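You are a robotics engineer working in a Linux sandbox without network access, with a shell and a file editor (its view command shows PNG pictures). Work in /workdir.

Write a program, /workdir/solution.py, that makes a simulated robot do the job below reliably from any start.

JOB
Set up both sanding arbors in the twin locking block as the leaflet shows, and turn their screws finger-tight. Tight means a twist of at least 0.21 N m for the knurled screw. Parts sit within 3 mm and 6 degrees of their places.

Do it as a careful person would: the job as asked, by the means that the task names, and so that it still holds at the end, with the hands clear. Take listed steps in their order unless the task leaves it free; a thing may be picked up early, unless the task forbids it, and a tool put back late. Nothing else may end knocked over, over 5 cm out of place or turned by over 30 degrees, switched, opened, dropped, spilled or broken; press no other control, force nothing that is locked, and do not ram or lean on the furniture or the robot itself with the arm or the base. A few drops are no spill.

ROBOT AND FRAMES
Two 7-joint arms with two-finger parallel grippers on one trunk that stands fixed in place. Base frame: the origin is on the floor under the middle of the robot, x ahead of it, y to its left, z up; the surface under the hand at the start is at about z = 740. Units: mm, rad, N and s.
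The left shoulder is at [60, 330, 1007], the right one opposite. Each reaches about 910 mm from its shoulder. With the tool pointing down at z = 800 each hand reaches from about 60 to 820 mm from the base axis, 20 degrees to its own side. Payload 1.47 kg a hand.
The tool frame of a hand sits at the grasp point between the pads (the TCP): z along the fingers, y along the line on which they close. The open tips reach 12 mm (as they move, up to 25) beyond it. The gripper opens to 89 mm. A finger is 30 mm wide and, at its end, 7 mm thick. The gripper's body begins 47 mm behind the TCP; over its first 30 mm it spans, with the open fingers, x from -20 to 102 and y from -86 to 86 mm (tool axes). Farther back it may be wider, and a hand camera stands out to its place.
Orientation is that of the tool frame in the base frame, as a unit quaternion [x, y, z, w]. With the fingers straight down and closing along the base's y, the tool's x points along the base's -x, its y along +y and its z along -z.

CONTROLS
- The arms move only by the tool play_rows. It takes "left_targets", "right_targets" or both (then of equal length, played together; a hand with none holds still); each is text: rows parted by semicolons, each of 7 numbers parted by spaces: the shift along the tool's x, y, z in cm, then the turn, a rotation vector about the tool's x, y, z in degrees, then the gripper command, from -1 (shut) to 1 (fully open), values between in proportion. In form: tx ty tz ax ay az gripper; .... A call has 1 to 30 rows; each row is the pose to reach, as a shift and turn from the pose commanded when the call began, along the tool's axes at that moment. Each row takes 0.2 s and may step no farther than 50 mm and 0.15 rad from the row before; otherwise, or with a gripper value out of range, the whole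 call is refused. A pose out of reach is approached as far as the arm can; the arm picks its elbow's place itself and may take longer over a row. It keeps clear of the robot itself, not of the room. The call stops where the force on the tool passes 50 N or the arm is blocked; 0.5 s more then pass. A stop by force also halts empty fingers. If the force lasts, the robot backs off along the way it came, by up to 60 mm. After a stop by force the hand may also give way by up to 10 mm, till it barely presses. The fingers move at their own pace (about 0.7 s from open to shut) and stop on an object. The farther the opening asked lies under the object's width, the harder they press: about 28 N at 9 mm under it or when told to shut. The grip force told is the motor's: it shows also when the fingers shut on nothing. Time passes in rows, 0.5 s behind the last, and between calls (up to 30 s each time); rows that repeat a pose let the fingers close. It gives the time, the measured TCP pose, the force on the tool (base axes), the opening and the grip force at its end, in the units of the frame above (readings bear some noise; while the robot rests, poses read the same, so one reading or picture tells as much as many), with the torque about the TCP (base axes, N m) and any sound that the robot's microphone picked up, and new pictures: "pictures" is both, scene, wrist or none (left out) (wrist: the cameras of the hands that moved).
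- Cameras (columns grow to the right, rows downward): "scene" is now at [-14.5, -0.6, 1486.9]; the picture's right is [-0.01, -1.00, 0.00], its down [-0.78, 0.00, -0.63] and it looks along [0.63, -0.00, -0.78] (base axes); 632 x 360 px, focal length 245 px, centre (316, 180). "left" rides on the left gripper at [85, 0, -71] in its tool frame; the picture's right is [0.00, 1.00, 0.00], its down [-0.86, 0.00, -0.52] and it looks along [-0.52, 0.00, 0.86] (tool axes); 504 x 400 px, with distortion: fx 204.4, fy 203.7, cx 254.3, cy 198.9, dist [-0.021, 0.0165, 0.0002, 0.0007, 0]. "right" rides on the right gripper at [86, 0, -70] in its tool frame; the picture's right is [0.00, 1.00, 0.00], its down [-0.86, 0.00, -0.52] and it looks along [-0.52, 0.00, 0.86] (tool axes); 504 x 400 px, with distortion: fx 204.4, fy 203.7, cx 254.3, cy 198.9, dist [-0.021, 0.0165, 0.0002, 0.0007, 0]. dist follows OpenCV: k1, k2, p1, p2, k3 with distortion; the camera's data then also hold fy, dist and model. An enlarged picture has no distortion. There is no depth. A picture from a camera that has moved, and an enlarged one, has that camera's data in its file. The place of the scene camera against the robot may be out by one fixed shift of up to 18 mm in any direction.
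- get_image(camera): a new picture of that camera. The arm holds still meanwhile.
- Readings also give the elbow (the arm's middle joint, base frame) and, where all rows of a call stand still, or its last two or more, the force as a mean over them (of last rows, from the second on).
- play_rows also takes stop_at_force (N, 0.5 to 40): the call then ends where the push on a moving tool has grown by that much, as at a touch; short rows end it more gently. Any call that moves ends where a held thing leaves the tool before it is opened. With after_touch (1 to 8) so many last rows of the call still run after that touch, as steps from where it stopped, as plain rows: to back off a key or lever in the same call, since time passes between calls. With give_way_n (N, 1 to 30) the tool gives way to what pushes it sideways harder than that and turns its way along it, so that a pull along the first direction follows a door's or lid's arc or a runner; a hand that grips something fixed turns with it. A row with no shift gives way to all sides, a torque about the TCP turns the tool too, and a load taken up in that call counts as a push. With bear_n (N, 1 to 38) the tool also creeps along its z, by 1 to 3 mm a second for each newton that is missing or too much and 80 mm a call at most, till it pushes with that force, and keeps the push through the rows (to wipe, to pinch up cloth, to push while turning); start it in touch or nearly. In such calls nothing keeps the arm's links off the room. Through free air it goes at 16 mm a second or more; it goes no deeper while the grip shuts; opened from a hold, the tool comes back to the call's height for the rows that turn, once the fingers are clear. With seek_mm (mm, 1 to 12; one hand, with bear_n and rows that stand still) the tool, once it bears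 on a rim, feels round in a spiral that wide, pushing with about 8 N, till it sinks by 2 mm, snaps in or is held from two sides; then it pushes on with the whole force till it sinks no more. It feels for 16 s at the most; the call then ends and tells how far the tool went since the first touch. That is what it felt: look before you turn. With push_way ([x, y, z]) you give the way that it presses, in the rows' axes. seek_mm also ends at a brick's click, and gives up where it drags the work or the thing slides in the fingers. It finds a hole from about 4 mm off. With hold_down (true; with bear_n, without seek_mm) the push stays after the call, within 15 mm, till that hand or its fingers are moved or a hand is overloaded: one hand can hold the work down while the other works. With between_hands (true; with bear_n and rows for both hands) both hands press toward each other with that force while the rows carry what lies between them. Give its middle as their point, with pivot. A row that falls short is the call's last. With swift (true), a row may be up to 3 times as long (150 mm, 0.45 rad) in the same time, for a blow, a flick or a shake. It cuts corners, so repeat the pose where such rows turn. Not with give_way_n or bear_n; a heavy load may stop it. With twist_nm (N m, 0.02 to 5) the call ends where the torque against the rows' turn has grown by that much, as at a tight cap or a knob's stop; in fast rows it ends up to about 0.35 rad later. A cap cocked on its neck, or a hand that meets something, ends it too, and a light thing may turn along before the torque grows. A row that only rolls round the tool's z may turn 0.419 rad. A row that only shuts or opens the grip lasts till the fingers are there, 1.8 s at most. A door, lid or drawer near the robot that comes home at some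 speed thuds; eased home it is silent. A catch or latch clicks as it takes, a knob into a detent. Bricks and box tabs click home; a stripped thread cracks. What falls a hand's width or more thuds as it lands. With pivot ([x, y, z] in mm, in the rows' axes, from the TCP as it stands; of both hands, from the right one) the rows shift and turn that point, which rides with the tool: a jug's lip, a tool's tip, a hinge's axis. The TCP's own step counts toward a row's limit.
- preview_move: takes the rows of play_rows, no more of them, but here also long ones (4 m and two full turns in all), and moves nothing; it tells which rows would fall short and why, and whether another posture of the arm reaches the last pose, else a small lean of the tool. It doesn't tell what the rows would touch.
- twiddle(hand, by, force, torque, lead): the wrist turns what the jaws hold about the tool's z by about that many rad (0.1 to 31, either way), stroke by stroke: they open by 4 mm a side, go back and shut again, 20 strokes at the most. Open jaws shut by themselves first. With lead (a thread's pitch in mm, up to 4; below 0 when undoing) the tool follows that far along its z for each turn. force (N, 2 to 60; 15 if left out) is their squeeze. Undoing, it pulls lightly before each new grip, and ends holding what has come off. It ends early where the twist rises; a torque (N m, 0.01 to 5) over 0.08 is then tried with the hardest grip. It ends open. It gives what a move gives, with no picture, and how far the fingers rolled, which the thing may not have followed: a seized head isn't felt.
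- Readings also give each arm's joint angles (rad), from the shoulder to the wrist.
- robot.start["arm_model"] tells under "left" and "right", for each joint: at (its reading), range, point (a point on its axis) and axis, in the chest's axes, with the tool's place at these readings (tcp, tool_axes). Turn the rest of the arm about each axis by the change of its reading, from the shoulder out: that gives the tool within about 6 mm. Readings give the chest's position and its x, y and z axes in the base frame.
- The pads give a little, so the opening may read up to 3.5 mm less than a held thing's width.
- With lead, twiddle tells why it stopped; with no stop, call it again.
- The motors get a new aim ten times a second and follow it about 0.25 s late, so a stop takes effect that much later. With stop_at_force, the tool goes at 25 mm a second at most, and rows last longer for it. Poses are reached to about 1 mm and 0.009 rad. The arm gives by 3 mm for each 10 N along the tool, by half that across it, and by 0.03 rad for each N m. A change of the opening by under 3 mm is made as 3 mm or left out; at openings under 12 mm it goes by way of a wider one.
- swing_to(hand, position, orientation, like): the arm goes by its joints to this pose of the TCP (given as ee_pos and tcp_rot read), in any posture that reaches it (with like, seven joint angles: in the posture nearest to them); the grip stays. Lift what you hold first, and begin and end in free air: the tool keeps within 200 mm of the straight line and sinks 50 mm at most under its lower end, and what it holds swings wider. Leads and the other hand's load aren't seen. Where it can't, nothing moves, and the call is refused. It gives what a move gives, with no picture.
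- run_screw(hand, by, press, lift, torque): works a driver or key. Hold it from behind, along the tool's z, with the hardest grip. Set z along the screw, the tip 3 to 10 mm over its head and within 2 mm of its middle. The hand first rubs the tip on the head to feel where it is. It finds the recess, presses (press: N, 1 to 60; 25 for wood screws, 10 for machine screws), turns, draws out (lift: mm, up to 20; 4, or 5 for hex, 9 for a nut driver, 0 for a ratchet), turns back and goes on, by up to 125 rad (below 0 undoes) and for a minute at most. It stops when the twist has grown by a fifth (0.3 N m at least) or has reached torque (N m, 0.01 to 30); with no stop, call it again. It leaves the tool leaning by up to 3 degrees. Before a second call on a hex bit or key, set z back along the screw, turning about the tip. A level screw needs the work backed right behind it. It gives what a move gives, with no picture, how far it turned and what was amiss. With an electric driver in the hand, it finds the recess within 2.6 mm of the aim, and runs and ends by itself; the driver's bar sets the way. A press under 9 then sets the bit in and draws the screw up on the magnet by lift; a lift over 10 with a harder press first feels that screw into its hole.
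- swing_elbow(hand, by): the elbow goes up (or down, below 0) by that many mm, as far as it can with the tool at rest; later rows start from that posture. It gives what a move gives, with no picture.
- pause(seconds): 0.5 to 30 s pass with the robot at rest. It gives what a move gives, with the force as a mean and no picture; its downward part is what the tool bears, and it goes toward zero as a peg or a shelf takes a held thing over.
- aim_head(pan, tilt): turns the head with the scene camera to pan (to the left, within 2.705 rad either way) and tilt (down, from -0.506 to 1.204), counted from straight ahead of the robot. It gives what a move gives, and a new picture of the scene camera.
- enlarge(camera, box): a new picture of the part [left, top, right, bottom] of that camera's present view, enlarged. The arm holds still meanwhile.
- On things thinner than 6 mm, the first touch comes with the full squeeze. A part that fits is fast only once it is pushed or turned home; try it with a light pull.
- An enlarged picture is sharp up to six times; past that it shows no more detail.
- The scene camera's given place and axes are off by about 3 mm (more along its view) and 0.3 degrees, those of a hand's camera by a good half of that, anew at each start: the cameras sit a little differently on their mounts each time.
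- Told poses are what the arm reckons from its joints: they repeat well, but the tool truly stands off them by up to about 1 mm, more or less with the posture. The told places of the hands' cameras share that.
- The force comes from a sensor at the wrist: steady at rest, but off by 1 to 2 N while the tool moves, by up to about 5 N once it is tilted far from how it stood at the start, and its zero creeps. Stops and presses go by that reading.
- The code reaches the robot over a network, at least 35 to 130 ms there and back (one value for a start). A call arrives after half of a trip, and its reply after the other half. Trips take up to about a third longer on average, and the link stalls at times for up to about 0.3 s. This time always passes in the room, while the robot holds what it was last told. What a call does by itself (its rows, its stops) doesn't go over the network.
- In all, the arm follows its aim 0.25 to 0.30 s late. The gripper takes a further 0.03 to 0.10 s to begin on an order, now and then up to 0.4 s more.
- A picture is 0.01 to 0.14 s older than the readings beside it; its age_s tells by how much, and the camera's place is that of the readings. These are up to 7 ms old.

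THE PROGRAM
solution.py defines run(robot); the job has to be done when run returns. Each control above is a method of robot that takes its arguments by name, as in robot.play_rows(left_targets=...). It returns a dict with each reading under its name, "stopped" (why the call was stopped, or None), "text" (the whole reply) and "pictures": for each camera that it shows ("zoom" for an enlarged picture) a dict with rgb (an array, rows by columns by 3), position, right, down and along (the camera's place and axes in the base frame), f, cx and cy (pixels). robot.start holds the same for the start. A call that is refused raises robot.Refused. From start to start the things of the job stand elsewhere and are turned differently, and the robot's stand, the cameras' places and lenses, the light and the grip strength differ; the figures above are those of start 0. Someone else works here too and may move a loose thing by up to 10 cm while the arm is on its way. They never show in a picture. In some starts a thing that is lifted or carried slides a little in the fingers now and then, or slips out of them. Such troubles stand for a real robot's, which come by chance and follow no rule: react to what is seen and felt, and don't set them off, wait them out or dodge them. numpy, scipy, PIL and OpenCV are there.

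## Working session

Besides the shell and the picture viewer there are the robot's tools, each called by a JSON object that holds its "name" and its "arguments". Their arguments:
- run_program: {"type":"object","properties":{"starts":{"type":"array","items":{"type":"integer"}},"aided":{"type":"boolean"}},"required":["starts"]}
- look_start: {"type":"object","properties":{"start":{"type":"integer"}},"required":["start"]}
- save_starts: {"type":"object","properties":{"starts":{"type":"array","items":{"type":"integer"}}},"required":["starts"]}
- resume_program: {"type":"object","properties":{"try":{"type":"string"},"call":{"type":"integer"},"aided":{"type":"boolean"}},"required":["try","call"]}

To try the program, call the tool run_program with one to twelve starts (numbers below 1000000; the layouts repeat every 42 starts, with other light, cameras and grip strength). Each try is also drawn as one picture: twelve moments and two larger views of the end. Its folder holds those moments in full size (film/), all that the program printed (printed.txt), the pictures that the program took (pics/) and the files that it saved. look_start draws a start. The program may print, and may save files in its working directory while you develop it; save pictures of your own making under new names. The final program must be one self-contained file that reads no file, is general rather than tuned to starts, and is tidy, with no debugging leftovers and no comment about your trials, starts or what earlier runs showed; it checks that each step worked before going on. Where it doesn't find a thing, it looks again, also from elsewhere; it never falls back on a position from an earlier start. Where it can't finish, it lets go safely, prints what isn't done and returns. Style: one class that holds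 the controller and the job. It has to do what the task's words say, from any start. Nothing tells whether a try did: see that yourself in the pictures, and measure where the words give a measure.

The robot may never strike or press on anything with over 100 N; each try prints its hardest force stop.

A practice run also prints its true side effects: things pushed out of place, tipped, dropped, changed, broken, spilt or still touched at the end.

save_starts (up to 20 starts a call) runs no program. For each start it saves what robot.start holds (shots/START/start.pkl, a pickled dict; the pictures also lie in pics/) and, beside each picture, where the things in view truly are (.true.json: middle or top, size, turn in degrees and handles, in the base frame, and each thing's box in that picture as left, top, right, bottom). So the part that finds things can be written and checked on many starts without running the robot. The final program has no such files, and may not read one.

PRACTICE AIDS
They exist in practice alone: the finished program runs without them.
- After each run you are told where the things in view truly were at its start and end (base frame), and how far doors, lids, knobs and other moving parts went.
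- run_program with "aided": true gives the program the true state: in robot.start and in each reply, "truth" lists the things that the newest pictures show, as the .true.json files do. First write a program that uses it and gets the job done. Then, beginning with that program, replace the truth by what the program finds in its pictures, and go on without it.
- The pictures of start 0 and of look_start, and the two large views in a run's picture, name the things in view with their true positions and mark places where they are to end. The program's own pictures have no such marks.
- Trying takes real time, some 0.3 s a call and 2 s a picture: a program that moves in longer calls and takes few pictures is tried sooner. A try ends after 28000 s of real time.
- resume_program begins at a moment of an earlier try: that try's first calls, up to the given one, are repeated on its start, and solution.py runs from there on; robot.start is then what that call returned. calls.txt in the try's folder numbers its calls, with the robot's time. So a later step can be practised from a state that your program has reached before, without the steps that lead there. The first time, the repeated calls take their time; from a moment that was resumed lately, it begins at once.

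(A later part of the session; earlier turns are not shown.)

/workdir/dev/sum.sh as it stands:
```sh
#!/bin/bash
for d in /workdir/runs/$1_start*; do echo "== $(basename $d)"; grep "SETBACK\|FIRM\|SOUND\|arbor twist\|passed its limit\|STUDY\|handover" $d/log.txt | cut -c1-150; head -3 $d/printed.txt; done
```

{"name": "run_program", "arguments": {"starts": [20,21,22,23,24,25,26,27,28,29]}}

```text
start 20: the program ran to its end; ended at 1173 s after 569 calls; force stops 0; side effects: none; picture: runs/029_start20/film.png
truly, at the start (base frame, mm): long arbor middle [576.0, 296.0, 835.0], turned -97.0 degrees; black distance ring middle [504.0, -77.0, 747.0], turned 118.0 degrees; guide bearing middle [529.0, 177.0, 746.0], turned 126.0 degrees; silver distance ring middle [521.0, -193.0, 744.0], turned 83.0 degrees; red sanding drum middle [432.0, -288.0, 750.0], turned 101.0 degrees; cup washer middle [499.0, 76.0, 745.0], turned 112.0 degrees; long arbor middle [666.0, 285.0, 835.0], turned -72.0 degrees; silver distance ring middle [413.0, 108.0, 744.0], turned 102.0 degrees; blue sanding drum middle [436.0, -160.0, 750.0], turned 90.0 degrees; silver distance ring middle [437.0, -24.0, 744.0], turned 84.0 degrees; green polishing drum middle [525.0, -261.0, 749.0], turned 84.0 degrees; cup washer middle [509.0, -12.0, 745.0], turned 83.0 degrees; knurled screw middle [634.0, -197.0, 764.0], turned 79.0 degrees; knurled screw middle [622.0, -256.0, 764.0], turned 79.0 degrees; screw stand middle [628.0, -227.0, 753.0], turned -101.0 degrees; arbor leaflet middle [787.0, -17.0, 953.0], turned -90.0 degrees
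truly, at the end (base frame, mm): long arbor middle [598.0, 49.0, 843.0], turned -92.0 degrees; black distance ring middle [598.0, 49.0, 877.0], turned 128.0 degrees; guide bearing middle [598.0, 49.0, 891.0], turned 93.0 degrees; silver distance ring middle [598.0, -84.0, 874.0], turned 134.0 degrees; red sanding drum middle [597.0, 49.0, 916.0], turned 108.0 degrees; cup washer middle [598.0, 48.0, 930.0], turned 93.0 degrees; long arbor middle [598.0, -83.0, 843.0], turned -92.0 degrees; silver distance ring middle [598.0, 49.0, 901.0], turned 95.0 degrees; blue sanding drum middle [598.0, -83.0, 889.0], turned 76.0 degrees; silver distance ring middle [598.0, -83.0, 903.0], turned 53.0 degrees; green polishing drum middle [598.0, -83.0, 916.0], turned 78.0 degrees; cup washer middle [598.0, -83.0, 930.0], turned 60.0 degrees; knurled screw middle [598.0, -83.0, 934.0], turned -28.0 degrees; knurled screw middle [598.0, 49.0, 934.0], turned -24.0 degrees; brown mailer left inner wall middle [348.0, -524.0, 741.0], turned to 0.0 degrees (shut 90.0, open 0.0); left sprung finger middle [537.0, 620.0, 849.0], turned to -0.0 degrees (shut 0.0, open 16.0)
truly, parts that move: left sprung finger turns from 0 (shut) to 16 (open) degrees: -0 at the start, -0 to -0 on the way, -0 at the end; brown mailer left inner wall turns from 90 (shut) to 0 (open) degrees: 0 at the start, 0 to 0 on the way, 0 at the end; brown mailer left wall top turns from 90 (shut) to 0 (open) degrees: 0 at the start, 0 to 0 on the way, 0 at the end

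start 21: the program ran to its end; ended at 1278 s after 655 calls; force stops 0; side effects: none; picture: runs/029_start21/film.png
truly, at the start (base frame, mm): long arbor middle [521.0, 305.0, 835.0], turned -109.0 degrees; black distance ring middle [486.0, -66.0, 747.0], turned 86.0 degrees; guide bearing middle [449.0, 145.0, 746.0], turned 85.0 degrees; silver distance ring middle [509.0, -123.0, 744.0], turned 84.0 degrees; red sanding drum middle [416.0, -335.0, 750.0], turned 88.0 degrees; cup washer middle [541.0, 156.0, 745.0], turned 128.0 degrees; long arbor middle [606.0, 276.0, 835.0], turned -84.0 degrees; silver distance ring middle [446.0, 42.0, 744.0], turned 74.0 degrees; blue sanding drum middle [426.0, -184.0, 750.0], turned 82.0 degrees; silver distance ring middle [413.0, -43.0, 744.0], turned 98.0 degrees; green polishing drum middle [520.0, -224.0, 749.0], turned 59.0 degrees; cup washer middle [507.0, 29.0, 745.0], turned 99.0 degrees; knurled screw middle [623.0, -233.0, 764.0], turned 100.0 degrees; knurled screw middle [634.0, -292.0, 764.0], turned 100.0 degrees; arbor stand middle [563.0, 291.0, 780.0], turned -109.0 degrees; arbor leaflet middle [787.0, -17.0, 953.0], turned -90.0 degrees
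truly, at the end (base frame, mm): long arbor middle [598.0, 50.0, 843.0], turned -92.0 degrees; black distance ring middle [598.0, 50.0, 877.0], turned 116.0 degrees; guide bearing middle [598.0, 49.0, 891.0], turned 72.0 degrees; silver distance ring middle [598.0, -83.0, 903.0], turned 62.0 degrees; red sanding drum middle [598.0, 50.0, 916.0], turned 104.0 degrees; cup washer middle [598.0, 50.0, 930.0], turned 34.0 degrees; long arbor middle [598.0, -83.0, 843.0], turned -92.0 degrees; silver distance ring middle [598.0, 50.0, 901.0], turned 75.0 degrees; blue sanding drum middle [597.0, -83.0, 889.0], turned 68.0 degrees; silver distance ring middle [598.0, -83.0, 874.0], turned 72.0 degrees; green polishing drum middle [598.0, -83.0, 916.0], turned 47.0 degrees; cup washer middle [597.0, -83.0, 930.0], turned 35.0 degrees; knurled screw middle [598.0, -83.0, 934.0], turned -19.0 degrees; knurled screw middle [598.0, 50.0, 934.0], turned 20.0 degrees; brown mailer left inner wall middle [348.0, -524.0, 741.0], turned to 0.0 degrees (shut 90.0, open 0.0); left sprung finger middle [537.0, 620.0, 849.0], turned to -0.0 degrees (shut 0.0, open 16.0)
truly, parts that move: left sprung finger turns from 0 (shut) to 16 (open) degrees: -0 at the start, -0 to -0 on the way, -0 at the end; brown mailer left inner wall turns from 90 (shut) to 0 (open) degrees: 0 at the start, 0 to 0 on the way, 0 at the end; brown mailer left wall top turns from 90 (shut) to 0 (open) degrees: 0 at the start, 0 to 0 on the way, 0 at the end

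start 22: the program ran to its end; ended at 1198 s after 604 calls; force stops 0; side effects: none; picture: runs/029_start22/film.png
truly, at the start (base frame, mm): long arbor middle [563.0, 260.0, 835.0], turned -73.0 degrees; black distance ring middle [514.0, -87.0, 747.0], turned 93.0 degrees; guide bearing middle [461.0, 200.0, 746.0], turned 72.0 degrees; silver distance ring middle [446.0, -117.0, 744.0], turned 80.0 degrees; red sanding drum middle [453.0, -318.0, 750.0], turned 87.0 degrees; cup washer middle [475.0, 125.0, 745.0], turned 64.0 degrees; long arbor middle [650.0, 286.0, 835.0], turned -48.0 degrees; silver distance ring middle [504.0, -9.0, 744.0], turned 100.0 degrees; blue sanding drum middle [425.0, -206.0, 750.0], turned 100.0 degrees; silver distance ring middle [412.0, 23.0, 744.0], turned 100.0 degrees; green polishing drum middle [540.0, -319.0, 749.0], turned 89.0 degrees; cup washer middle [485.0, 50.0, 745.0], turned 93.0 degrees; knurled screw middle [611.0, -200.0, 764.0], turned 92.0 degrees; knurled screw middle [613.0, -260.0, 764.0], turned 92.0 degrees; arbor stand middle [606.0, 273.0, 780.0], turned -73.0 degrees; scrap tray middle [518.0, 473.0, 755.0], turned -90.0 degrees
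truly, at the end (base frame, mm): long arbor middle [598.0, -84.0, 843.0], turned -92.0 degrees; black distance ring middle [598.0, 48.0, 877.0], turned 92.0 degrees; guide bearing middle [598.0, 48.0, 891.0], turned 69.0 degrees; silver distance ring middle [598.0, -83.0, 874.0], turned 77.0 degrees; red sanding drum middle [598.0, 48.0, 916.0], turned 91.0 degrees; cup washer middle [598.0, 49.0, 930.0], turned 41.0 degrees; long arbor middle [598.0, 49.0, 843.0], turned -92.0 degrees; silver distance ring middle [598.0, -83.0, 903.0], turned 71.0 degrees; blue sanding drum middle [598.0, -83.0, 889.0], turned 81.0 degrees; silver distance ring middle [598.0, 48.0, 901.0], turned 103.0 degrees; green polishing drum middle [598.0, -83.0, 916.0], turned 73.0 degrees; cup washer middle [598.0, -83.0, 930.0], turned 55.0 degrees; knurled screw middle [598.0, -84.0, 934.0], turned -10.0 degrees; knurled screw middle [598.0, 49.0, 934.0], turned 31.0 degrees; brown mailer left inner wall middle [348.0, -524.0, 741.0], turned to 0.0 degrees (shut 90.0, open 0.0); left sprung finger middle [537.0, 620.0, 849.0], turned to -0.0 degrees (shut 0.0, open 16.0)
truly, parts that move: left sprung finger turns from 0 (shut) to 16 (open) degrees: -0 at the start, -0 to -0 on the way, -0 at the end; brown mailer left inner wall turns from 90 (shut) to 0 (open) degrees: 0 at the start, 0 to 0 on the way, 0 at the end; brown mailer left wall top turns from 90 (shut) to 0 (open) degrees: 0 at the start, 0 to 0 on the way, 0 at the end

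start 23: the program ran to its end; ended at 1120 s after 562 calls; force stops 0; side effects: none; picture: runs/029_start23/film.png
truly, at the start (base frame, mm): long arbor middle [470.0, 224.0, 835.0], turned -69.0 degrees; black distance ring middle [500.0, -43.0, 747.0], turned 109.0 degrees; guide bearing middle [433.0, 126.0, 746.0], turned 105.0 degrees; silver distance ring middle [509.0, -114.0, 744.0], turned 83.0 degrees; red sanding drum middle [424.0, -338.0, 750.0], turned 93.0 degrees; cup washer middle [509.0, 89.0, 745.0], turned 104.0 degrees; long arbor middle [554.0, 257.0, 835.0], turned -44.0 degrees; silver distance ring middle [411.0, 25.0, 744.0], turned 109.0 degrees; blue sanding drum middle [438.0, -158.0, 750.0], turned 83.0 degrees; silver distance ring middle [429.0, -45.0, 744.0], turned 60.0 degrees; green polishing drum middle [549.0, -233.0, 749.0], turned 63.0 degrees; cup washer middle [505.0, 33.0, 745.0], turned 87.0 degrees; knurled screw middle [655.0, -231.0, 764.0], turned 101.0 degrees; knurled screw middle [667.0, -290.0, 764.0], turned 101.0 degrees; arbor stand middle [512.0, 241.0, 780.0], turned -69.0 degrees; screw stand middle [661.0, -261.0, 753.0], turned -79.0 degrees
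truly, at the end (base frame, mm): long arbor middle [598.0, -82.0, 843.0], turned -92.0 degrees; black distance ring middle [598.0, 49.0, 877.0], turned 111.0 degrees; guide bearing middle [598.0, 49.0, 891.0], turned 58.0 degrees; silver distance ring middle [598.0, -82.0, 903.0], turned 59.0 degrees; red sanding drum middle [598.0, 49.0, 916.0], turned 114.0 degrees; cup washer middle [598.0, 49.0, 930.0], turned 99.0 degrees; long arbor middle [598.0, 49.0, 843.0], turned -92.0 degrees; silver distance ring middle [598.0, 49.0, 901.0], turned 113.0 degrees; blue sanding drum middle [598.0, -82.0, 889.0], turned 71.0 degrees; silver distance ring middle [598.0, -83.0, 874.0], turned 39.0 degrees; green polishing drum middle [598.0, -83.0, 917.0], turned 58.0 degrees; cup washer middle [598.0, -82.0, 930.0], turned 65.0 degrees; knurled screw middle [598.0, -82.0, 934.0], turned -39.0 degrees; knurled screw middle [598.0, 49.0, 934.0], turned 65.0 degrees; brown mailer left inner wall middle [348.0, -524.0, 741.0], turned to 0.0 degrees (shut 90.0, open 0.0); left sprung finger middle [537.0, 620.0, 849.0], turned to -0.0 degrees (shut 0.0, open 16.0)
truly, parts that move: left sprung finger turns from 0 (shut) to 16 (open) degrees: -0 at the start, -0 to -0 on the way, -0 at the end; brown mailer left inner wall turns from 90 (shut) to 0 (open) degrees: 0 at the start, 0 to 0 on the way, 0 at the end; brown mailer left wall top turns from 90 (shut) to 0 (open) degrees: 0 at the start, 0 to 0 on the way, 0 at the end

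start 24: the program ran to its end; ended at 1293 s after 640 calls; force stops 0; side effects: none; picture: runs/029_start24/film.png
truly, at the start (base frame, mm): long arbor middle [543.0, 228.0, 835.0], turned -87.0 degrees; black distance ring middle [488.0, -56.0, 747.0], turned 72.0 degrees; guide bearing middle [426.0, 131.0, 746.0], turned 101.0 degrees; silver distance ring middle [530.0, -174.0, 744.0], turned 60.0 degrees; red sanding drum middle [446.0, -285.0, 750.0], turned 76.0 degrees; cup washer middle [516.0, 130.0, 745.0], turned 126.0 degrees; long arbor middle [633.0, 232.0, 835.0], turned -62.0 degrees; silver distance ring middle [456.0, 40.0, 744.0], turned 87.0 degrees; blue sanding drum middle [433.0, -152.0, 750.0], turned 77.0 degrees; silver distance ring middle [425.0, -61.0, 744.0], turned 100.0 degrees; green polishing drum middle [546.0, -305.0, 749.0], turned 108.0 degrees; cup washer middle [511.0, 44.0, 745.0], turned 81.0 degrees; knurled screw middle [664.0, -266.0, 764.0], turned 67.0 degrees; knurled screw middle [641.0, -321.0, 764.0], turned 67.0 degrees; arbor stand middle [588.0, 230.0, 780.0], turned -87.0 degrees; screw stand middle [652.0, -293.0, 753.0], turned -113.0 degrees
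truly, at the end (base frame, mm): long arbor middle [598.0, -83.0, 843.0], turned -92.0 degrees; black distance ring middle [598.0, 49.0, 877.0], turned 68.0 degrees; guide bearing middle [598.0, 49.0, 891.0], turned 99.0 degrees; silver distance ring middle [598.0, -83.0, 903.0], turned 139.0 degrees; red sanding drum middle [598.0, 49.0, 916.0], turned 79.0 degrees; cup washer middle [598.0, 49.0, 930.0], turned 9.0 degrees; long arbor middle [598.0, 49.0, 843.0], turned -92.0 degrees; silver distance ring middle [598.0, 49.0, 901.0], turned 93.0 degrees; blue sanding drum middle [598.0, -83.0, 889.0], turned 63.0 degrees; silver distance ring middle [598.0, -83.0, 874.0], turned 78.0 degrees; green polishing drum middle [598.0, -83.0, 916.0], turned 113.0 degrees; cup washer middle [598.0, -83.0, 930.0], turned 54.0 degrees; knurled screw middle [598.0, -83.0, 934.0], turned 12.0 degrees; knurled screw middle [598.0, 49.0, 934.0], turned -7.0 degrees; brown mailer left inner wall middle [348.0, -524.0, 741.0], turned to 0.0 degrees (shut 90.0, open 0.0); left sprung finger middle [537.0, 620.0, 849.0], turned to -0.0 degrees (shut 0.0, open 16.0)
truly, parts that move: left sprung finger turns from 0 (shut) to 16 (open) degrees: -0 at the start, -0 to -0 on the way, -0 at the end; brown mailer left inner wall turns from 90 (shut) to 0 (open) degrees: 0 at the start, 0 to 0 on the way, 0 at the end; brown mailer left wall top turns from 90 (shut) to 0 (open) degrees: 0 at the start, 0 to 0 on the way, 0 at the end; brown mailer left lid wing turns from 90 (shut) to 0 (open) degrees: 0 at the start, 0 to 0 on the way, 0 at the end

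start 25: the program ran to its end; ended at 770 s after 405 calls; force stops 0; side effects: none; picture: runs/029_start25/film.png
truly, at the start (base frame, mm): long arbor middle [662.0, 178.0, 835.0], turned -83.0 degrees; black distance ring middle [599.0, -185.0, 747.0], turned 103.0 degrees; guide bearing middle [653.0, 85.0, 746.0], turned 75.0 degrees; silver distance ring middle [602.0, -291.0, 744.0], turned 93.0 degrees; red sanding drum middle [538.0, -416.0, 750.0], turned 89.0 degrees; cup washer middle [584.0, 18.0, 745.0], turned 92.0 degrees; long arbor middle [752.0, 189.0, 835.0], turned -58.0 degrees; silver distance ring middle [547.0, -81.0, 744.0], turned 87.0 degrees; blue sanding drum middle [533.0, -258.0, 750.0], turned 98.0 degrees; silver distance ring middle [533.0, -157.0, 744.0], turned 96.0 degrees; green polishing drum middle [676.0, -366.0, 749.0], turned 78.0 degrees; cup washer middle [610.0, -62.0, 745.0], turned 101.0 degrees; knurled screw middle [757.0, -304.0, 764.0], turned 94.0 degrees; knurled screw middle [761.0, -364.0, 764.0], turned 94.0 degrees
truly, at the end (base frame, mm): long arbor middle [663.0, 178.0, 835.0], turned -89.0 degrees; black distance ring middle [599.0, -185.0, 747.0], turned 103.0 degrees; guide bearing middle [653.0, 85.0, 746.0], turned 75.0 degrees; silver distance ring middle [602.0, -291.0, 744.0], turned 93.0 degrees; red sanding drum middle [538.0, -416.0, 750.0], turned 89.0 degrees; cup washer middle [584.0, 18.0, 745.0], turned 92.0 degrees; long arbor middle [752.0, 189.0, 835.0], turned -59.0 degrees; silver distance ring middle [547.0, -81.0, 744.0], turned 87.0 degrees; blue sanding drum middle [533.0, -258.0, 750.0], turned 98.0 degrees; silver distance ring middle [533.0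, -157.0, 744.0], turned 96.0 degrees; green polishing drum middle [676.0, -366.0, 749.0], turned 78.0 degrees; cup washer middle [610.0, -62.0, 745.0], turned 101.0 degrees; knurled screw middle [757.0, -304.0, 764.0], turned 94.0 degrees; knurled screw middle [761.0, -364.0, 764.0], turned 94.0 degrees; left sprung finger middle [637.0, 520.0, 849.0], turned to -0.0 degrees (shut 0.0, open 16.0); right sprung finger middle [637.0, 570.0, 849.0], turned to -0.0 degrees (shut 0.0, open 16.0)
truly, parts that move: left sprung finger turns from 0 (shut) to 16 (open) degrees: -0 at the start, -0 to -0 on the way, -0 at the end; right sprung finger turns from 0 (shut) to 16 (open) degrees: -0 at the start, -0 to -0 on the way, -0 at the end
Stopped: the arbor for arbor B: the left hand did not get where it was sent. Not done: arbor on B, arbor on A, black ring on A, bearing on A, silver ring on B, blue drum on B, silver ring on A, red drum on A, silver ring on B, green drum on B, washer on A, washer on B, screw on A, screw on B

start 26: the program ran to its end; ended at 1185 s after 575 calls; force stops 0; side effects: none; picture: runs/029_start26/film.png
truly, at the start (base frame, mm): long arbor middle [579.0, 290.0, 835.0], turned -95.0 degrees; black distance ring middle [491.0, -47.0, 747.0], turned 86.0 degrees; guide bearing middle [459.0, 166.0, 746.0], turned 65.0 degrees; silver distance ring middle [516.0, -136.0, 744.0], turned 88.0 degrees; red sanding drum middle [442.0, -298.0, 750.0], turned 95.0 degrees; cup washer middle [511.0, 73.0, 745.0], turned 75.0 degrees; long arbor middle [668.0, 282.0, 835.0], turned -70.0 degrees; silver distance ring middle [428.0, 72.0, 744.0], turned 110.0 degrees; blue sanding drum middle [439.0, -130.0, 750.0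], turned 93.0 degrees; silver distance ring middle [423.0, -19.0, 744.0], turned 106.0 degrees; green polishing drum middle [533.0, -221.0, 749.0], turned 72.0 degrees; cup washer middle [493.0, 11.0, 745.0], turned 98.0 degrees; knurled screw middle [627.0, -243.0, 764.0], turned 100.0 degrees; knurled screw middle [638.0, -302.0, 764.0], turned 100.0 degrees; arbor stand middle [623.0, 286.0, 780.0], turned -95.0 degrees
truly, at the end (base frame, mm): long arbor middle [598.0, 48.0, 843.0], turned -92.0 degrees; black distance ring middle [598.0, 48.0, 877.0], turned 147.0 degrees; guide bearing middle [598.0, 48.0, 891.0], turned 54.0 degrees; silver distance ring middle [598.0, -84.0, 903.0], turned 74.0 degrees; red sanding drum middle [598.0, 48.0, 916.0], turned 104.0 degrees; cup washer middle [598.0, -84.0, 930.0], turned 49.0 degrees; long arbor middle [598.0, -84.0, 843.0], turned -92.0 degrees; silver distance ring middle [598.0, 48.0, 901.0], turned 108.0 degrees; blue sanding drum middle [598.0, -83.0, 889.0], turned 78.0 degrees; silver distance ring middle [598.0, -84.0, 874.0], turned 82.0 degrees; green polishing drum middle [598.0, -84.0, 916.0], turned 64.0 degrees; cup washer middle [598.0, 48.0, 930.0], turned 79.0 degrees; knurled screw middle [598.0, -84.0, 934.0], turned -15.0 degrees; knurled screw middle [598.0, 48.0, 934.0], turned 20.0 degrees; brown mailer left inner wall middle [348.0, -524.0, 741.0], turned to 0.0 degrees (shut 90.0, open 0.0); left sprung finger middle [537.0, 620.0, 849.0], turned to -0.0 degrees (shut 0.0, open 16.0)
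truly, parts that move: left sprung finger turns from 0 (shut) to 16 (open) degrees: -0 at the start, -0 to -0 on the way, -0 at the end; brown mailer left inner wall turns from 90 (shut) to 0 (open) degrees: 0 at the start, 0 to 0 on the way, 0 at the end; brown mailer left wall top turns from 90 (shut) to 0 (open) degrees: 0 at the start, 0 to 0 on the way, 0 at the end; brown mailer left lid wing turns from 90 (shut) to 0 (open) degrees: 0 at the start, 0 to 0 on the way, 0 at the end

start 27: the program ran to its end; ended at 1188 s after 588 calls; force stops 0; side effects: none; picture: runs/029_start27/film.png
truly, at the start (base frame, mm): long arbor middle [514.0, 225.0, 835.0], turned -56.0 degrees; black distance ring middle [513.0, -87.0, 747.0], turned 90.0 degrees; guide bearing middle [413.0, 117.0, 746.0], turned 90.0 degrees; silver distance ring middle [517.0, -183.0, 744.0], turned 77.0 degrees; red sanding drum middle [439.0, -326.0, 750.0], turned 77.0 degrees; cup washer middle [478.0, 109.0, 745.0], turned 73.0 degrees; long arbor middle [588.0, 275.0, 835.0], turned -31.0 degrees; silver distance ring middle [410.0, 50.0, 744.0], turned 89.0 degrees; blue sanding drum middle [437.0, -130.0, 750.0], turned 102.0 degrees; silver distance ring middle [409.0, -49.0, 744.0], turned 74.0 degrees; green polishing drum middle [556.0, -254.0, 749.0], turned 99.0 degrees; cup washer middle [493.0, 40.0, 745.0], turned 109.0 degrees; knurled screw middle [656.0, -275.0, 764.0], turned 73.0 degrees; knurled screw middle [638.0, -332.0, 764.0], turned 73.0 degrees; arbor stand middle [551.0, 250.0, 780.0], turned -56.0 degrees; arbor leaflet middle [787.0, -17.0, 953.0], turned -90.0 degrees
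truly, at the end (base frame, mm): long arbor middle [598.0, -82.0, 843.0], turned -92.0 degrees; black distance ring middle [598.0, 49.0, 877.0], turned 87.0 degrees; guide bearing middle [598.0, 48.0, 891.0], turned 46.0 degrees; silver distance ring middle [598.0, -82.0, 903.0], turned 70.0 degrees; red sanding drum middle [598.0, 49.0, 916.0], turned 90.0 degrees; cup washer middle [598.0, -82.0, 930.0], turned 33.0 degrees; long arbor middle [598.0, 49.0, 843.0], turned -92.0 degrees; silver distance ring middle [598.0, 49.0, 901.0], turned 87.0 degrees; blue sanding drum middle [598.0, -82.0, 889.0], turned 87.0 degrees; silver distance ring middle [598.0, -82.0, 874.0], turned 52.0 degrees; green polishing drum middle [598.0, -82.0, 916.0], turned 80.0 degrees; cup washer middle [598.0, 48.0, 930.0], turned 94.0 degrees; knurled screw middle [598.0, -82.0, 934.0], turned -62.0 degrees; knurled screw middle [598.0, 49.0, 934.0], turned 34.0 degrees; brown mailer left inner wall middle [348.0, -524.0, 741.0], turned to 0.0 degrees (shut 90.0, open 0.0); left sprung finger middle [537.0, 620.0, 849.0], turned to -0.0 degrees (shut 0.0, open 16.0)
truly, parts that move: left sprung finger turns from 0 (shut) to 16 (open) degrees: -0 at the start, -0 to -0 on the way, -0 at the end; brown mailer left inner wall turns from 90 (shut) to 0 (open) degrees: 0 at the start, 0 to 0 on the way, 0 at the end; brown mailer left wall top turns from 90 (shut) to 0 (open) degrees: 0 at the start, 0 to 0 on the way, 0 at the end; brown mailer left lid wing turns from 90 (shut) to 0 (open) degrees: 0 at the start, 0 to 0 on the way, 0 at the end

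start 28: the program ran to its end; ended at 1209 s after 579 calls; force stops 0; side effects: none; picture: runs/029_start28/film.png
truly, at the start (base frame, mm): long arbor middle [573.0, 298.0, 835.0], turned -102.0 degrees; black distance ring middle [498.0, -50.0, 747.0], turned 102.0 degrees; guide bearing middle [470.0, 177.0, 746.0], turned 86.0 degrees; silver distance ring middle [447.0, -137.0, 744.0], turned 112.0 degrees; red sanding drum middle [448.0, -310.0, 750.0], turned 84.0 degrees; cup washer middle [491.0, 109.0, 745.0], turned 84.0 degrees; long arbor middle [661.0, 279.0, 835.0], turned -77.0 degrees; silver distance ring middle [441.0, 34.0, 744.0], turned 80.0 degrees; blue sanding drum middle [417.0, -206.0, 750.0], turned 91.0 degrees; silver distance ring middle [436.0, -69.0, 744.0], turned 70.0 degrees; green polishing drum middle [533.0, -254.0, 749.0], turned 83.0 degrees; cup washer middle [503.0, 42.0, 745.0], turned 79.0 degrees; knurled screw middle [609.0, -248.0, 764.0], turned 97.0 degrees; knurled screw middle [616.0, -308.0, 764.0], turned 97.0 degrees; arbor stand middle [617.0, 289.0, 780.0], turned -102.0 degrees; screw stand middle [612.0, -278.0, 753.0], turned -83.0 degrees
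truly, at the end (base frame, mm): long arbor middle [598.0, 49.0, 843.0], turned -92.0 degrees; black distance ring middle [598.0, 49.0, 877.0], turned 105.0 degrees; guide bearing middle [598.0, 49.0, 891.0], turned 24.0 degrees; silver distance ring middle [598.0, -82.0, 903.0], turned 91.0 degrees; red sanding drum middle [598.0, 49.0, 916.0], turned 80.0 degrees; cup washer middle [597.0, 49.0, 930.0], turned 69.0 degrees; long arbor middle [598.0, -82.0, 843.0], turned -92.0 degrees; silver distance ring middle [598.0, 49.0, 901.0], turned 79.0 degrees; blue sanding drum middle [598.0, -82.0, 889.0], turned 81.0 degrees; silver distance ring middle [598.0, -82.0, 874.0], turned 48.0 degrees; green polishing drum middle [598.0, -82.0, 916.0], turned 67.0 degrees; cup washer middle [598.0, -82.0, 930.0], turned 62.0 degrees; knurled screw middle [598.0, -82.0, 934.0], turned -16.0 degrees; knurled screw middle [598.0, 49.0, 934.0], turned 26.0 degrees; brown mailer left inner wall middle [348.0, -524.0, 741.0], turned to 0.0 degrees (shut 90.0, open 0.0); left sprung finger middle [537.0, 620.0, 849.0], turned to -0.0 degrees (shut 0.0, open 16.0)
truly, parts that move: left sprung finger turns from 0 (shut) to 16 (open) degrees: -0 at the start, -0 to -0 on the way, -0 at the end; brown mailer left inner wall turns from 90 (shut) to 0 (open) degrees: 0 at the start, 0 to 0 on the way, 0 at the end; brown mailer left wall top turns from 90 (shut) to 0 (open) degrees: 0 at the start, 0 to 0 on the way, 0 at the end; brown mailer left lid wing turns from 90 (shut) to 0 (open) degrees: 0 at the start, 0 to 0 on the way, 0 at the end

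start 29: the program ran to its end; ended at 1209 s after 577 calls; force stops 0; side effects: none; picture: runs/029_start29/film.png
truly, at the start (base frame, mm): long arbor middle [553.0, 269.0, 835.0], turned -63.0 degrees; black distance ring middle [517.0, -60.0, 747.0], turned 91.0 degrees; guide bearing middle [452.0, 159.0, 746.0], turned 88.0 degrees; silver distance ring middle [494.0, -113.0, 744.0], turned 94.0 degrees; red sanding drum middle [447.0, -303.0, 750.0], turned 80.0 degrees; cup washer middle [643.0, 157.0, 745.0], turned 100.0 degrees; long arbor middle [633.0, 311.0, 835.0], turned -38.0 degrees; silver distance ring middle [418.0, 14.0, 744.0], turned 98.0 degrees; blue sanding drum middle [448.0, -212.0, 750.0], turned 83.0 degrees; silver distance ring middle [415.0, -72.0, 744.0], turned 85.0 degrees; green polishing drum middle [537.0, -314.0, 749.0], turned 72.0 degrees; cup washer middle [494.0, 54.0, 745.0], turned 99.0 degrees; knurled screw middle [623.0, -270.0, 764.0], turned 81.0 degrees; knurled screw middle [614.0, -329.0, 764.0], turned 81.0 degrees; screw stand middle [619.0, -299.0, 753.0], turned -99.0 degrees; arbor stand middle [593.0, 290.0, 780.0], turned -63.0 degrees
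truly, at the end (base frame, mm): long arbor middle [598.0, -82.0, 843.0], turned -93.0 degrees; black distance ring middle [598.0, 49.0, 877.0], turned 103.0 degrees; guide bearing middle [598.0, 49.0, 891.0], turned 80.0 degrees; silver distance ring middle [598.0, -82.0, 903.0], turned 77.0 degrees; red sanding drum middle [598.0, 49.0, 916.0], turned 95.0 degrees; cup washer middle [598.0, -82.0, 930.0], turned 89.0 degrees; long arbor middle [598.0, 49.0, 843.0], turned -92.0 degrees; silver distance ring middle [598.0, 49.0, 901.0], turned 105.0 degrees; blue sanding drum middle [598.0, -82.0, 889.0], turned 78.0 degrees; silver distance ring middle [598.0, -82.0, 874.0], turned 66.0 degrees; green polishing drum middle [598.0, -82.0, 916.0], turned 77.0 degrees; cup washer middle [598.0, 48.0, 930.0], turned 87.0 degrees; knurled screw middle [598.0, 49.0, 934.0], turned -1.0 degrees; knurled screw middle [598.0, -82.0, 934.0], turned -42.0 degrees; brown mailer left inner wall middle [348.0, -524.0, 741.0], turned to 0.0 degrees (shut 90.0, open 0.0); left sprung finger middle [537.0, 620.0, 849.0], turned to -0.0 degrees (shut 0.0, open 16.0)
truly, parts that move: left sprung finger turns from 0 (shut) to 16 (open) degrees: -0 at the start, -0 to -0 on the way, -0 at the end; brown mailer left inner wall turns from 90 (shut) to 0 (open) degrees: 0 at the start, 0 to 0 on the way, 0 at the end; brown mailer left wall top turns from 90 (shut) to 0 (open) degrees: 0 at the start, 0 to 0 on the way, 0 at the end; brown mailer left lid wing turns from 90 (shut) to 0 (open) degrees: 0 at the start, 0 to 0 on the way, 0 at the end
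```

```bash
cd /workdir && dev/sum.sh 029
```

```text
== 029_start20
[875] FIRM [0.24, 0.19, 0.26, 0.22, 0.31, 0.37, 0.39, 0.25, 0.14, 0.37]
[906] FIRM [0.31, 0.16, 0.37, 0.29, 0.18, 0.39, 0.27, 0.24, 0.19, 0.25]
[1135] FIRM [0.18, 0.24, 0.2, 0.27, 0.32, 0.26, 0.32, 0.29, 0.22, 0.25]
[1165] FIRM [0.29, 0.21, 0.32, 0.25, 0.16, 0.39, 0.26, 0.12, 0.29, 0.28]
== 029_start21
[227] SETBACK Missing('the bearing is no longer there')
[494] SETBACK Astray('the silver ring is not on the spindle')
[659] SOUND heard: thud
[671] SETBACK Astray('the washer is not on the spindle')
[982] FIRM [0.28, 0.26, 0.37, 0.32, 0.33, 0.36, 0.21, 0.22, 0.38, 0.34]
[1010] FIRM [0.19, 0.32, 0.24, 0.25, 0.32, 0.23, 0.38, 0.33, 0.19, 0.38]
[1239] FIRM [0.21, 0.14, 0.24, 0.29, 0.16, 0.34, 0.27, 0.3, 0.17, 0.32]
[1271] FIRM [0.23, 0.22, 0.35, 0.17, 0.28, 0.27, 0.26, 0.51, 0.36, 0.19]
== 029_start22
[435] SETBACK Missing('the hand met something on the way down')
[914] FIRM [0.2, 0.31, 0.37, 0.37, 0.44, 0.34, 0.23, 0.35, 0.29, 0.04]
[942] FIRM [0.38, 0.24, 0.27, 0.34, 0.23, 0.35, 0.35, 0.21, 0.4, 0.35]
[1170] FIRM [0.21, 0.25, 0.13, 0.26, 0.27, 0.28, 0.31, 0.42, 0.2, 0.33]
[1192] FIRM [0.17, 0.44, 0.28, 0.21, 0.43]
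== 029_start23
[845] FIRM [0.42, 0.38, 0.34, 0.24, 0.32, 0.31, 0.22, 0.31, 0.34, 0.23]
[865] FIRM [0.41, 0.29, 0.18, 0.47]
[1089] FIRM [0.17, 0.12, 0.22, 0.22, 0.21, 0.24, 0.28, 0.32, 0.33, 0.34]
[1114] FIRM [0.19, 0.36, 0.33, 0.1, 0.48, 0.24, 0.42]
== 029_start24
[394] SETBACK Astray('the silver ring is not on the spindle')
[427] SOUND heard: thud
[440] SETBACK Astray('the silver ring is not on the spindle')
[999] FIRM [0.22, 0.24, 0.29, 0.36, 0.4, 0.33, 0.26, 0.21, 0.33, 0.27]
[1027] FIRM [0.25, 0.31, 0.25, 0.32, 0.31, 0.22, 0.41, 0.28, 0.12, 0.35]
[1260] FIRM [0.2, 0.24, 0.27, 0.26, 0.29, 0.35, 0.18, 0.16, 0.35, 0.41]
[1287] FIRM [0.29, 0.18, 0.21, 0.35, 0.31, 0.43, 0.27, 0.57]
== 029_start25
[77] SETBACK Setback('the left hand did not get where it was sent')
[139] SETBACK Setback('the left hand did not get where it was sent')
[200] SETBACK Setback('the left hand did not get where it was sent')
[263] SETBACK Setback('the left hand did not get where it was sent')
[325] SETBACK Setback('the left hand did not get where it was sent')
[386] SETBACK Setback('the left hand did not get where it was sent')
[447] SETBACK Setback('the left hand did not get where it was sent')
[508] SETBACK Setback('the left hand did not get where it was sent')
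[568] SETBACK Setback('the left hand did not get where it was sent')
[627] SETBACK Setback('the left hand did not get where it was sent')
[687] SETBACK Setback('the left hand did not get where it was sent')
[746] SETBACK Setback('the left hand did not get where it was sent')
Stopped: the arbor for arbor B: the left hand did not get where it was sent. Not done: arbor on B, arbor on A, black ring on A, bearing on A, silver ring on B, blue drum on B, silver ring on A, red drum on A, silver ring on B, green drum on B, washer on A, washer on B, screw on A, screw on B
== 029_start26
[889] FIRM [0.24, 0.24, 0.26, 0.37, 0.32, 0.35, 0.28, 0.2, 0.38, 0.26]
[919] FIRM [0.14, 0.39, 0.25, 0.24, 0.34, 0.23, 0.28, 0.31, 0.21, 0.36]
[1148] FIRM [0.22, 0.23, 0.23, 0.25, 0.25, 0.27, 0.14, 0.3, 0.35, 0.32]
[1178] FIRM [0.32, 0.22, 0.29, 0.25, 0.39, 0.35, 0.14, 0.44, 0.24, 0.41]
== 029_start27
[288] SETBACK Setback('the silver ring is no longer there')
[898] FIRM [0.22, 0.21, 0.31, 0.36, 0.39, 0.28, 0.17, 0.38, 0.24, 0.31]
[927] FIRM [0.31, 0.22, 0.29, 0.32, 0.21, 0.36, 0.28, 0.15, 0.36, 0.25]
[1156] FIRM [0.17, 0.19, 0.21, 0.21, 0.25, 0.27, 0.28, 0.36, 0.29, 0.23]
[1181] FIRM [0.28, 0.3, 0.2, 0.44, 0.35, 0.19, 0.44]
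== 029_start28
[902] FIRM [0.21, 0.13, 0.28, 0.28, 0.33, 0.29, 0.19, 0.23, 0.31, 0.17]
[931] FIRM [0.34, 0.23, 0.15, 0.37, 0.24, 0.14, 0.3, 0.2, 0.21, 0.27]
[1176] FIRM [0.2, 0.22, 0.23, 0.32, 0.21, 0.33, 0.37, 0.28, 0.22, 0.34]
[1203] FIRM [0.25, 0.2, 0.48, 0.3, 0.37, 0.4, 0.2, 0.48]
== 029_start29
[301] SETBACK Setback('the silver ring is no longer there')
[910] FIRM [0.23, 0.23, 0.34, 0.33, 0.37, 0.31, 0.21, 0.24, 0.31, 0.21]
[936] FIRM [0.41, 0.31, 0.21, 0.39, 0.28, 0.13, 0.42]
[1171] FIRM [0.16, 0.19, 0.2, 0.2, 0.24, 0.24, 0.27, 0.19, 0.35, 0.51]
[1202] FIRM [0.29, 0.32, 0.39, 0.22, 0.54, 0.31, 0.29, 0.4, 0.24, 0.56]
```

```bash
cd /workdir
awk -F'[][]' '$2<=90' runs/029_start25/log.txt | cut -c1-250 | grep -v '\. pic\|newkey' | tail -48
```

```text
[24]   . l [664.2, 179.9, 958.8] yaw 6 F [-0.1, -0.3, -0.3] Tz 0.0 w 60.0 0.0 j [0.2, 0.5, 0.0, 1.3, -0.0, 1.3, -2.8]   
[24] locate [664.2 179.2 921. ] -> (array([664.74, 178.56, 919.42]), array([-0., -0.,  1.]), 0.9270833333333334) [0.86, 0.85, 0.85]
[27]   . l [664.2, 179.4, 959.1] yaw 61 F [0.1, 0.0, -0.1] Tz 0.0 w 60.0 0.0 j [0.3, 0.6, -0.1, 1.3, 0.1, 1.3, -1.9]   
[28]   . l [664.1, 179.3, 959.1] yaw 61 F [-0.1, 0.1, 0.1] Tz 0.0 w 60.0 0.1 j [0.3, 0.6, -0.1, 1.3, 0.1, 1.3, -1.9]   
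[29]   . l [664.1, 179.4, 959.2] yaw 61 F [0.0, 0.2, -0.1] Tz 0.01 w 60.0 0.1 j [0.3, 0.6, -0.1, 1.3, 0.1, 1.3, -1.9]   
[29] locate [664.2 179.2 921. ] -> (array([663.56, 179.98, 919.25]), array([-0., -0.,  1.]), 0.96875) [0.94, 0.93, 0.91]
[32]   . l [664.2, 179.2, 958.8] yaw 116 F [0.0, -0.1, -0.2] Tz 0.01 w 60.0 0.0 j [0.5, 0.6, -0.3, 1.3, 0.2, 1.3, -1.0]   
[32]   . l [664.1, 179.1, 959.0] yaw 116 F [0.3, 0.0, -0.1] Tz 0.0 w 60.0 0.1 j [0.5, 0.6, -0.3, 1.3, 0.2, 1.3, -1.0]   
[33]   . l [664.1, 179.1, 958.9] yaw 116 F [0.0, 0.0, -0.1] Tz 0.01 w 60.0 0.0 j [0.5, 0.6, -0.3, 1.3, 0.2, 1.3, -1.0]   
[33] locate [664.2 179.2 921. ] -> (array([661.78, 180.16, 919.68]), array([ 0., -0.,  1.]), 1.0) [0.99, 0.98, 0.98]
[35]   . l [663.8, 179.1, 1010.0] yaw 116 F [0.0, 0.1, -0.6] Tz 0.0 w 60.0 0.1 j [0.4, 0.6, -0.3, 1.2, 0.2, 1.4, -1.0]   
[35]   . l [664.0, 179.2, 1011.1] yaw 116 F [0.1, 0.1, 0.1] Tz 0.0 w 60.0 0.0 j [0.4, 0.6, -0.3, 1.2, 0.2, 1.4, -1.0]   
[35] locate [664.2 179.2 921. ] -> (array([661.68, 180.32, 919.14]), array([ 0., -0.,  1.]), 1.0) [0.99, 0.99, 0.99]
[35] calib left [ 1.96  0.08 -1.54] [ 0.04  0.03 -0.  ] [662.63 178.36 920.92] [-0.2 -0.4  0.2 -0.4  0.1 -0.2  0.5  1.2  1.   0.2 -0.5 -0.7 -0.2 -0.1  0.4  1.   0.  -0.8  0.2  0.1 -0.  -0.2]
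[38]   . r [359.7, -399.7, 1079.2] yaw -33 F [0.4, -0.3, 0.5] Tz 0.01 w 88.7 0.1 j [0.2, -0.6, -0.3, 2.2, -0.2, 1.5, -2.6]   
[43]   . l [643.3, -16.7, 983.0] yaw -11 F [-0.2, -0.1, -0.3] Tz 0.01 w 60.0 0.0 j [0.5, 0.9, 0.2, 0.7, -0.1, 1.6, -2.8]   
[44]   . l [643.4, -15.9, 958.5] yaw -11 F [0.3, 0.1, -0.7] Tz 0.01 w 60.0 0.1 j [0.5, 0.8, 0.2, 0.8, -0.1, 1.5, -2.7]   
[44] locate [698.3  -49.08 828.  ] -> (array([698.64, -50.72, 828.  ]), array([-0.,  0.,  1.]), 0.8619131753221154) [0.85]
[45]   . l [643.4, -16.5, 986.9] yaw -11 F [-0.1, -0.2, 0.1] Tz 0.01 w 60.0 0.1 j [0.5, 0.9, 0.2, 0.7, -0.1, 1.6, -2.8]   
[47]   . l [592.3, -96.7, 974.0] yaw -19 F [0.3, 0.1, 0.0] Tz 0.01 w 60.0 0.0 j [0.6, 0.9, 0.2, 0.7, -0.2, 1.6, -2.7]   
[48]   . l [592.6, -96.6, 958.5] yaw -19 F [-0.2, -0.1, -0.1] Tz 0.02 w 60.0 0.0 j [0.6, 0.9, 0.1, 0.8, -0.1, 1.5, -2.8]   
[48] locate [ 697.91 -181.35  828.  ] -> (array([ 699.59, -182.84,  828.  ]), array([-0.,  0.,  1.]), 0.6729124678919712) [0.77]
[49]   . l [592.1, -96.5, 974.7] yaw -19 F [-0.2, -0.1, -0.2] Tz 0.01 w 60.0 0.2 j [0.6, 0.9, 0.1, 0.7, -0.1, 1.6, -2.8]   
[52]   . l [639.1, 179.1, 971.1] yaw 1 F [0.0, 0.0, -0.4] Tz 0.01 w 60.0 0.0 j [0.2, 0.4, 0.0, 1.4, -0.0, 1.3, -2.9]   
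[53]   . l [639.2, 178.8, 971.2] yaw 1 F [-0.1, 0.1, -0.5] Tz 0.01 w 60.0 0.1 j [0.2, 0.4, 0.0, 1.4, -0.0, 1.3, -2.9]   
[53] locate [664.2 179.2 921. ] -> (array([663.17, 178.58, 921.04]), array([0., 0., 1.]), 0.8854166666666666) [0.86, 0.86, 0.84]
[53] flats (6.322185398833227, 7.992410509639153, array([663.17, 178.58, 921.04]))
[53] carry 145.91 30.0 -5.91
[59]   . l [663.2, 178.8, 966.3] yaw 146 F [0.0, 0.1, -0.2] Tz 0.0 w 49.9 0.1 j [0.4, 0.2, -0.2, 1.9, 0.5, 0.5, -0.7]   
[60]   . l [663.2, 178.8, 966.6] yaw 146 F [0.0, -0.1, -0.1] Tz 0.01 w 49.9 0.1 j [0.4, 0.2, -0.2, 1.9, 0.5, 0.5, -0.7]   
[64]   . l [663.1, 178.8, 894.7] yaw 146 F [-0.2, 0.1, -0.2] Tz 0.01 w 49.9 0.0 j [0.4, 0.3, -0.2, 2.0, 0.7, 0.4, -0.9] {'stop_at_force': 7}  
[65]   . l [663.0, 178.5, 894.9] yaw 146 F [-0.4, -0.5, -0.1] Tz 0.02 w 22.0 27.7 j [0.4, 0.3, -0.2, 2.0, 0.7, 0.4, -0.9]   
[65] grasp 22 22.0 27.7
[68]   . l [663.4, 178.2, 1009.4] yaw 146 F [0.0, 0.3, -6.4] Tz -0.01 w 22.0 27.9 j [0.5, 0.2, -0.3, 1.9, 0.4, 0.6, -0.7]   
[69]   . l [663.5, 178.2, 1009.3] yaw 146 F [0.0, 0.0, -6.8] Tz 0.0 w 22.0 27.7 j [0.5, 0.2, -0.3, 1.9, 0.4, 0.6, -0.7]   
[69] locate_over [-1.35  0.54 26.19] 0.89 0.73
[69] arbor in hand [-1.35  0.54 26.19]
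[69] DETOUR [ 663.31  178.38 1009.62]
[70]   . l [663.5, 178.2, 1009.3] yaw 146 F [0.1, -0.2, -6.4] Tz 0.01 w 22.0 28.0 j [0.5, 0.2, -0.3, 1.9, 0.4, 0.6, -0.7]   
[71]   . l [663.7, 178.0, 1010.6] yaw 140 F [0.1, 0.0, -6.9] Tz 0.01 w 22.0 28.6 j [0.4, 0.2, -0.3, 1.8, 0.5, 0.7, -0.8]   
[75]   . l [698.0, -173.6, 1010.8] yaw 140 F [0.5, 0.0, -6.7] Tz -0.03 w 22.0 28.3 j [0.7, 1.1, -0.2, 0.4, 0.2, 1.1, -0.1]   
[77]   . l [697.7, -173.5, 1008.8] yaw 140 F [0.2, 0.2, -6.8] Tz -0.01 w 22.0 28.6 j [0.7, 1.1, -0.1, 0.5, 0.1, 1.1, -0.1]   
[77]   . l [697.4, -175.0, 1009.9] yaw 140 F [-0.1, -0.2, -6.5] Tz 0.02 w 22.0 27.6 j [0.7, 1.1, -0.1, 0.4, 0.1, 1.1, -0.1]   
[77] SETBACK Setback('the left hand did not get where it was sent')
[81]   . l [662.5, 178.8, 1009.8] yaw 146 F [0.0, 0.2, -6.7] Tz 0.0 w 22.0 27.5 j [0.3, 0.2, -0.1, 1.9, 0.4, 0.6, -0.6]   
[81]   . l [663.0, 178.4, 1010.0] yaw 146 F [-0.2, 0.1, -6.5] Tz 0.02 w 22.0 27.7 j [0.3, 0.2, -0.1, 1.9, 0.4, 0.6, -0.6]   
[87]   . l [663.4, 178.5, 895.2] yaw 146 F [0.9, 0.1, -0.9] Tz -0.01 w 22.0 27.6 j [0.2, 0.3, -0.0, 2.0, 0.5, 0.3, -0.8] {'stop_at_force': 9}  
[88]   . l [663.4, 178.5, 895.2] yaw 146 F [0.2, 0.2, 4.2] Tz -0.04 w 22.0 28.1 j [0.2, 0.3, -0.0, 2.0, 0.5, 0.3, -0.8] {'stop_at_force': 9}  
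```

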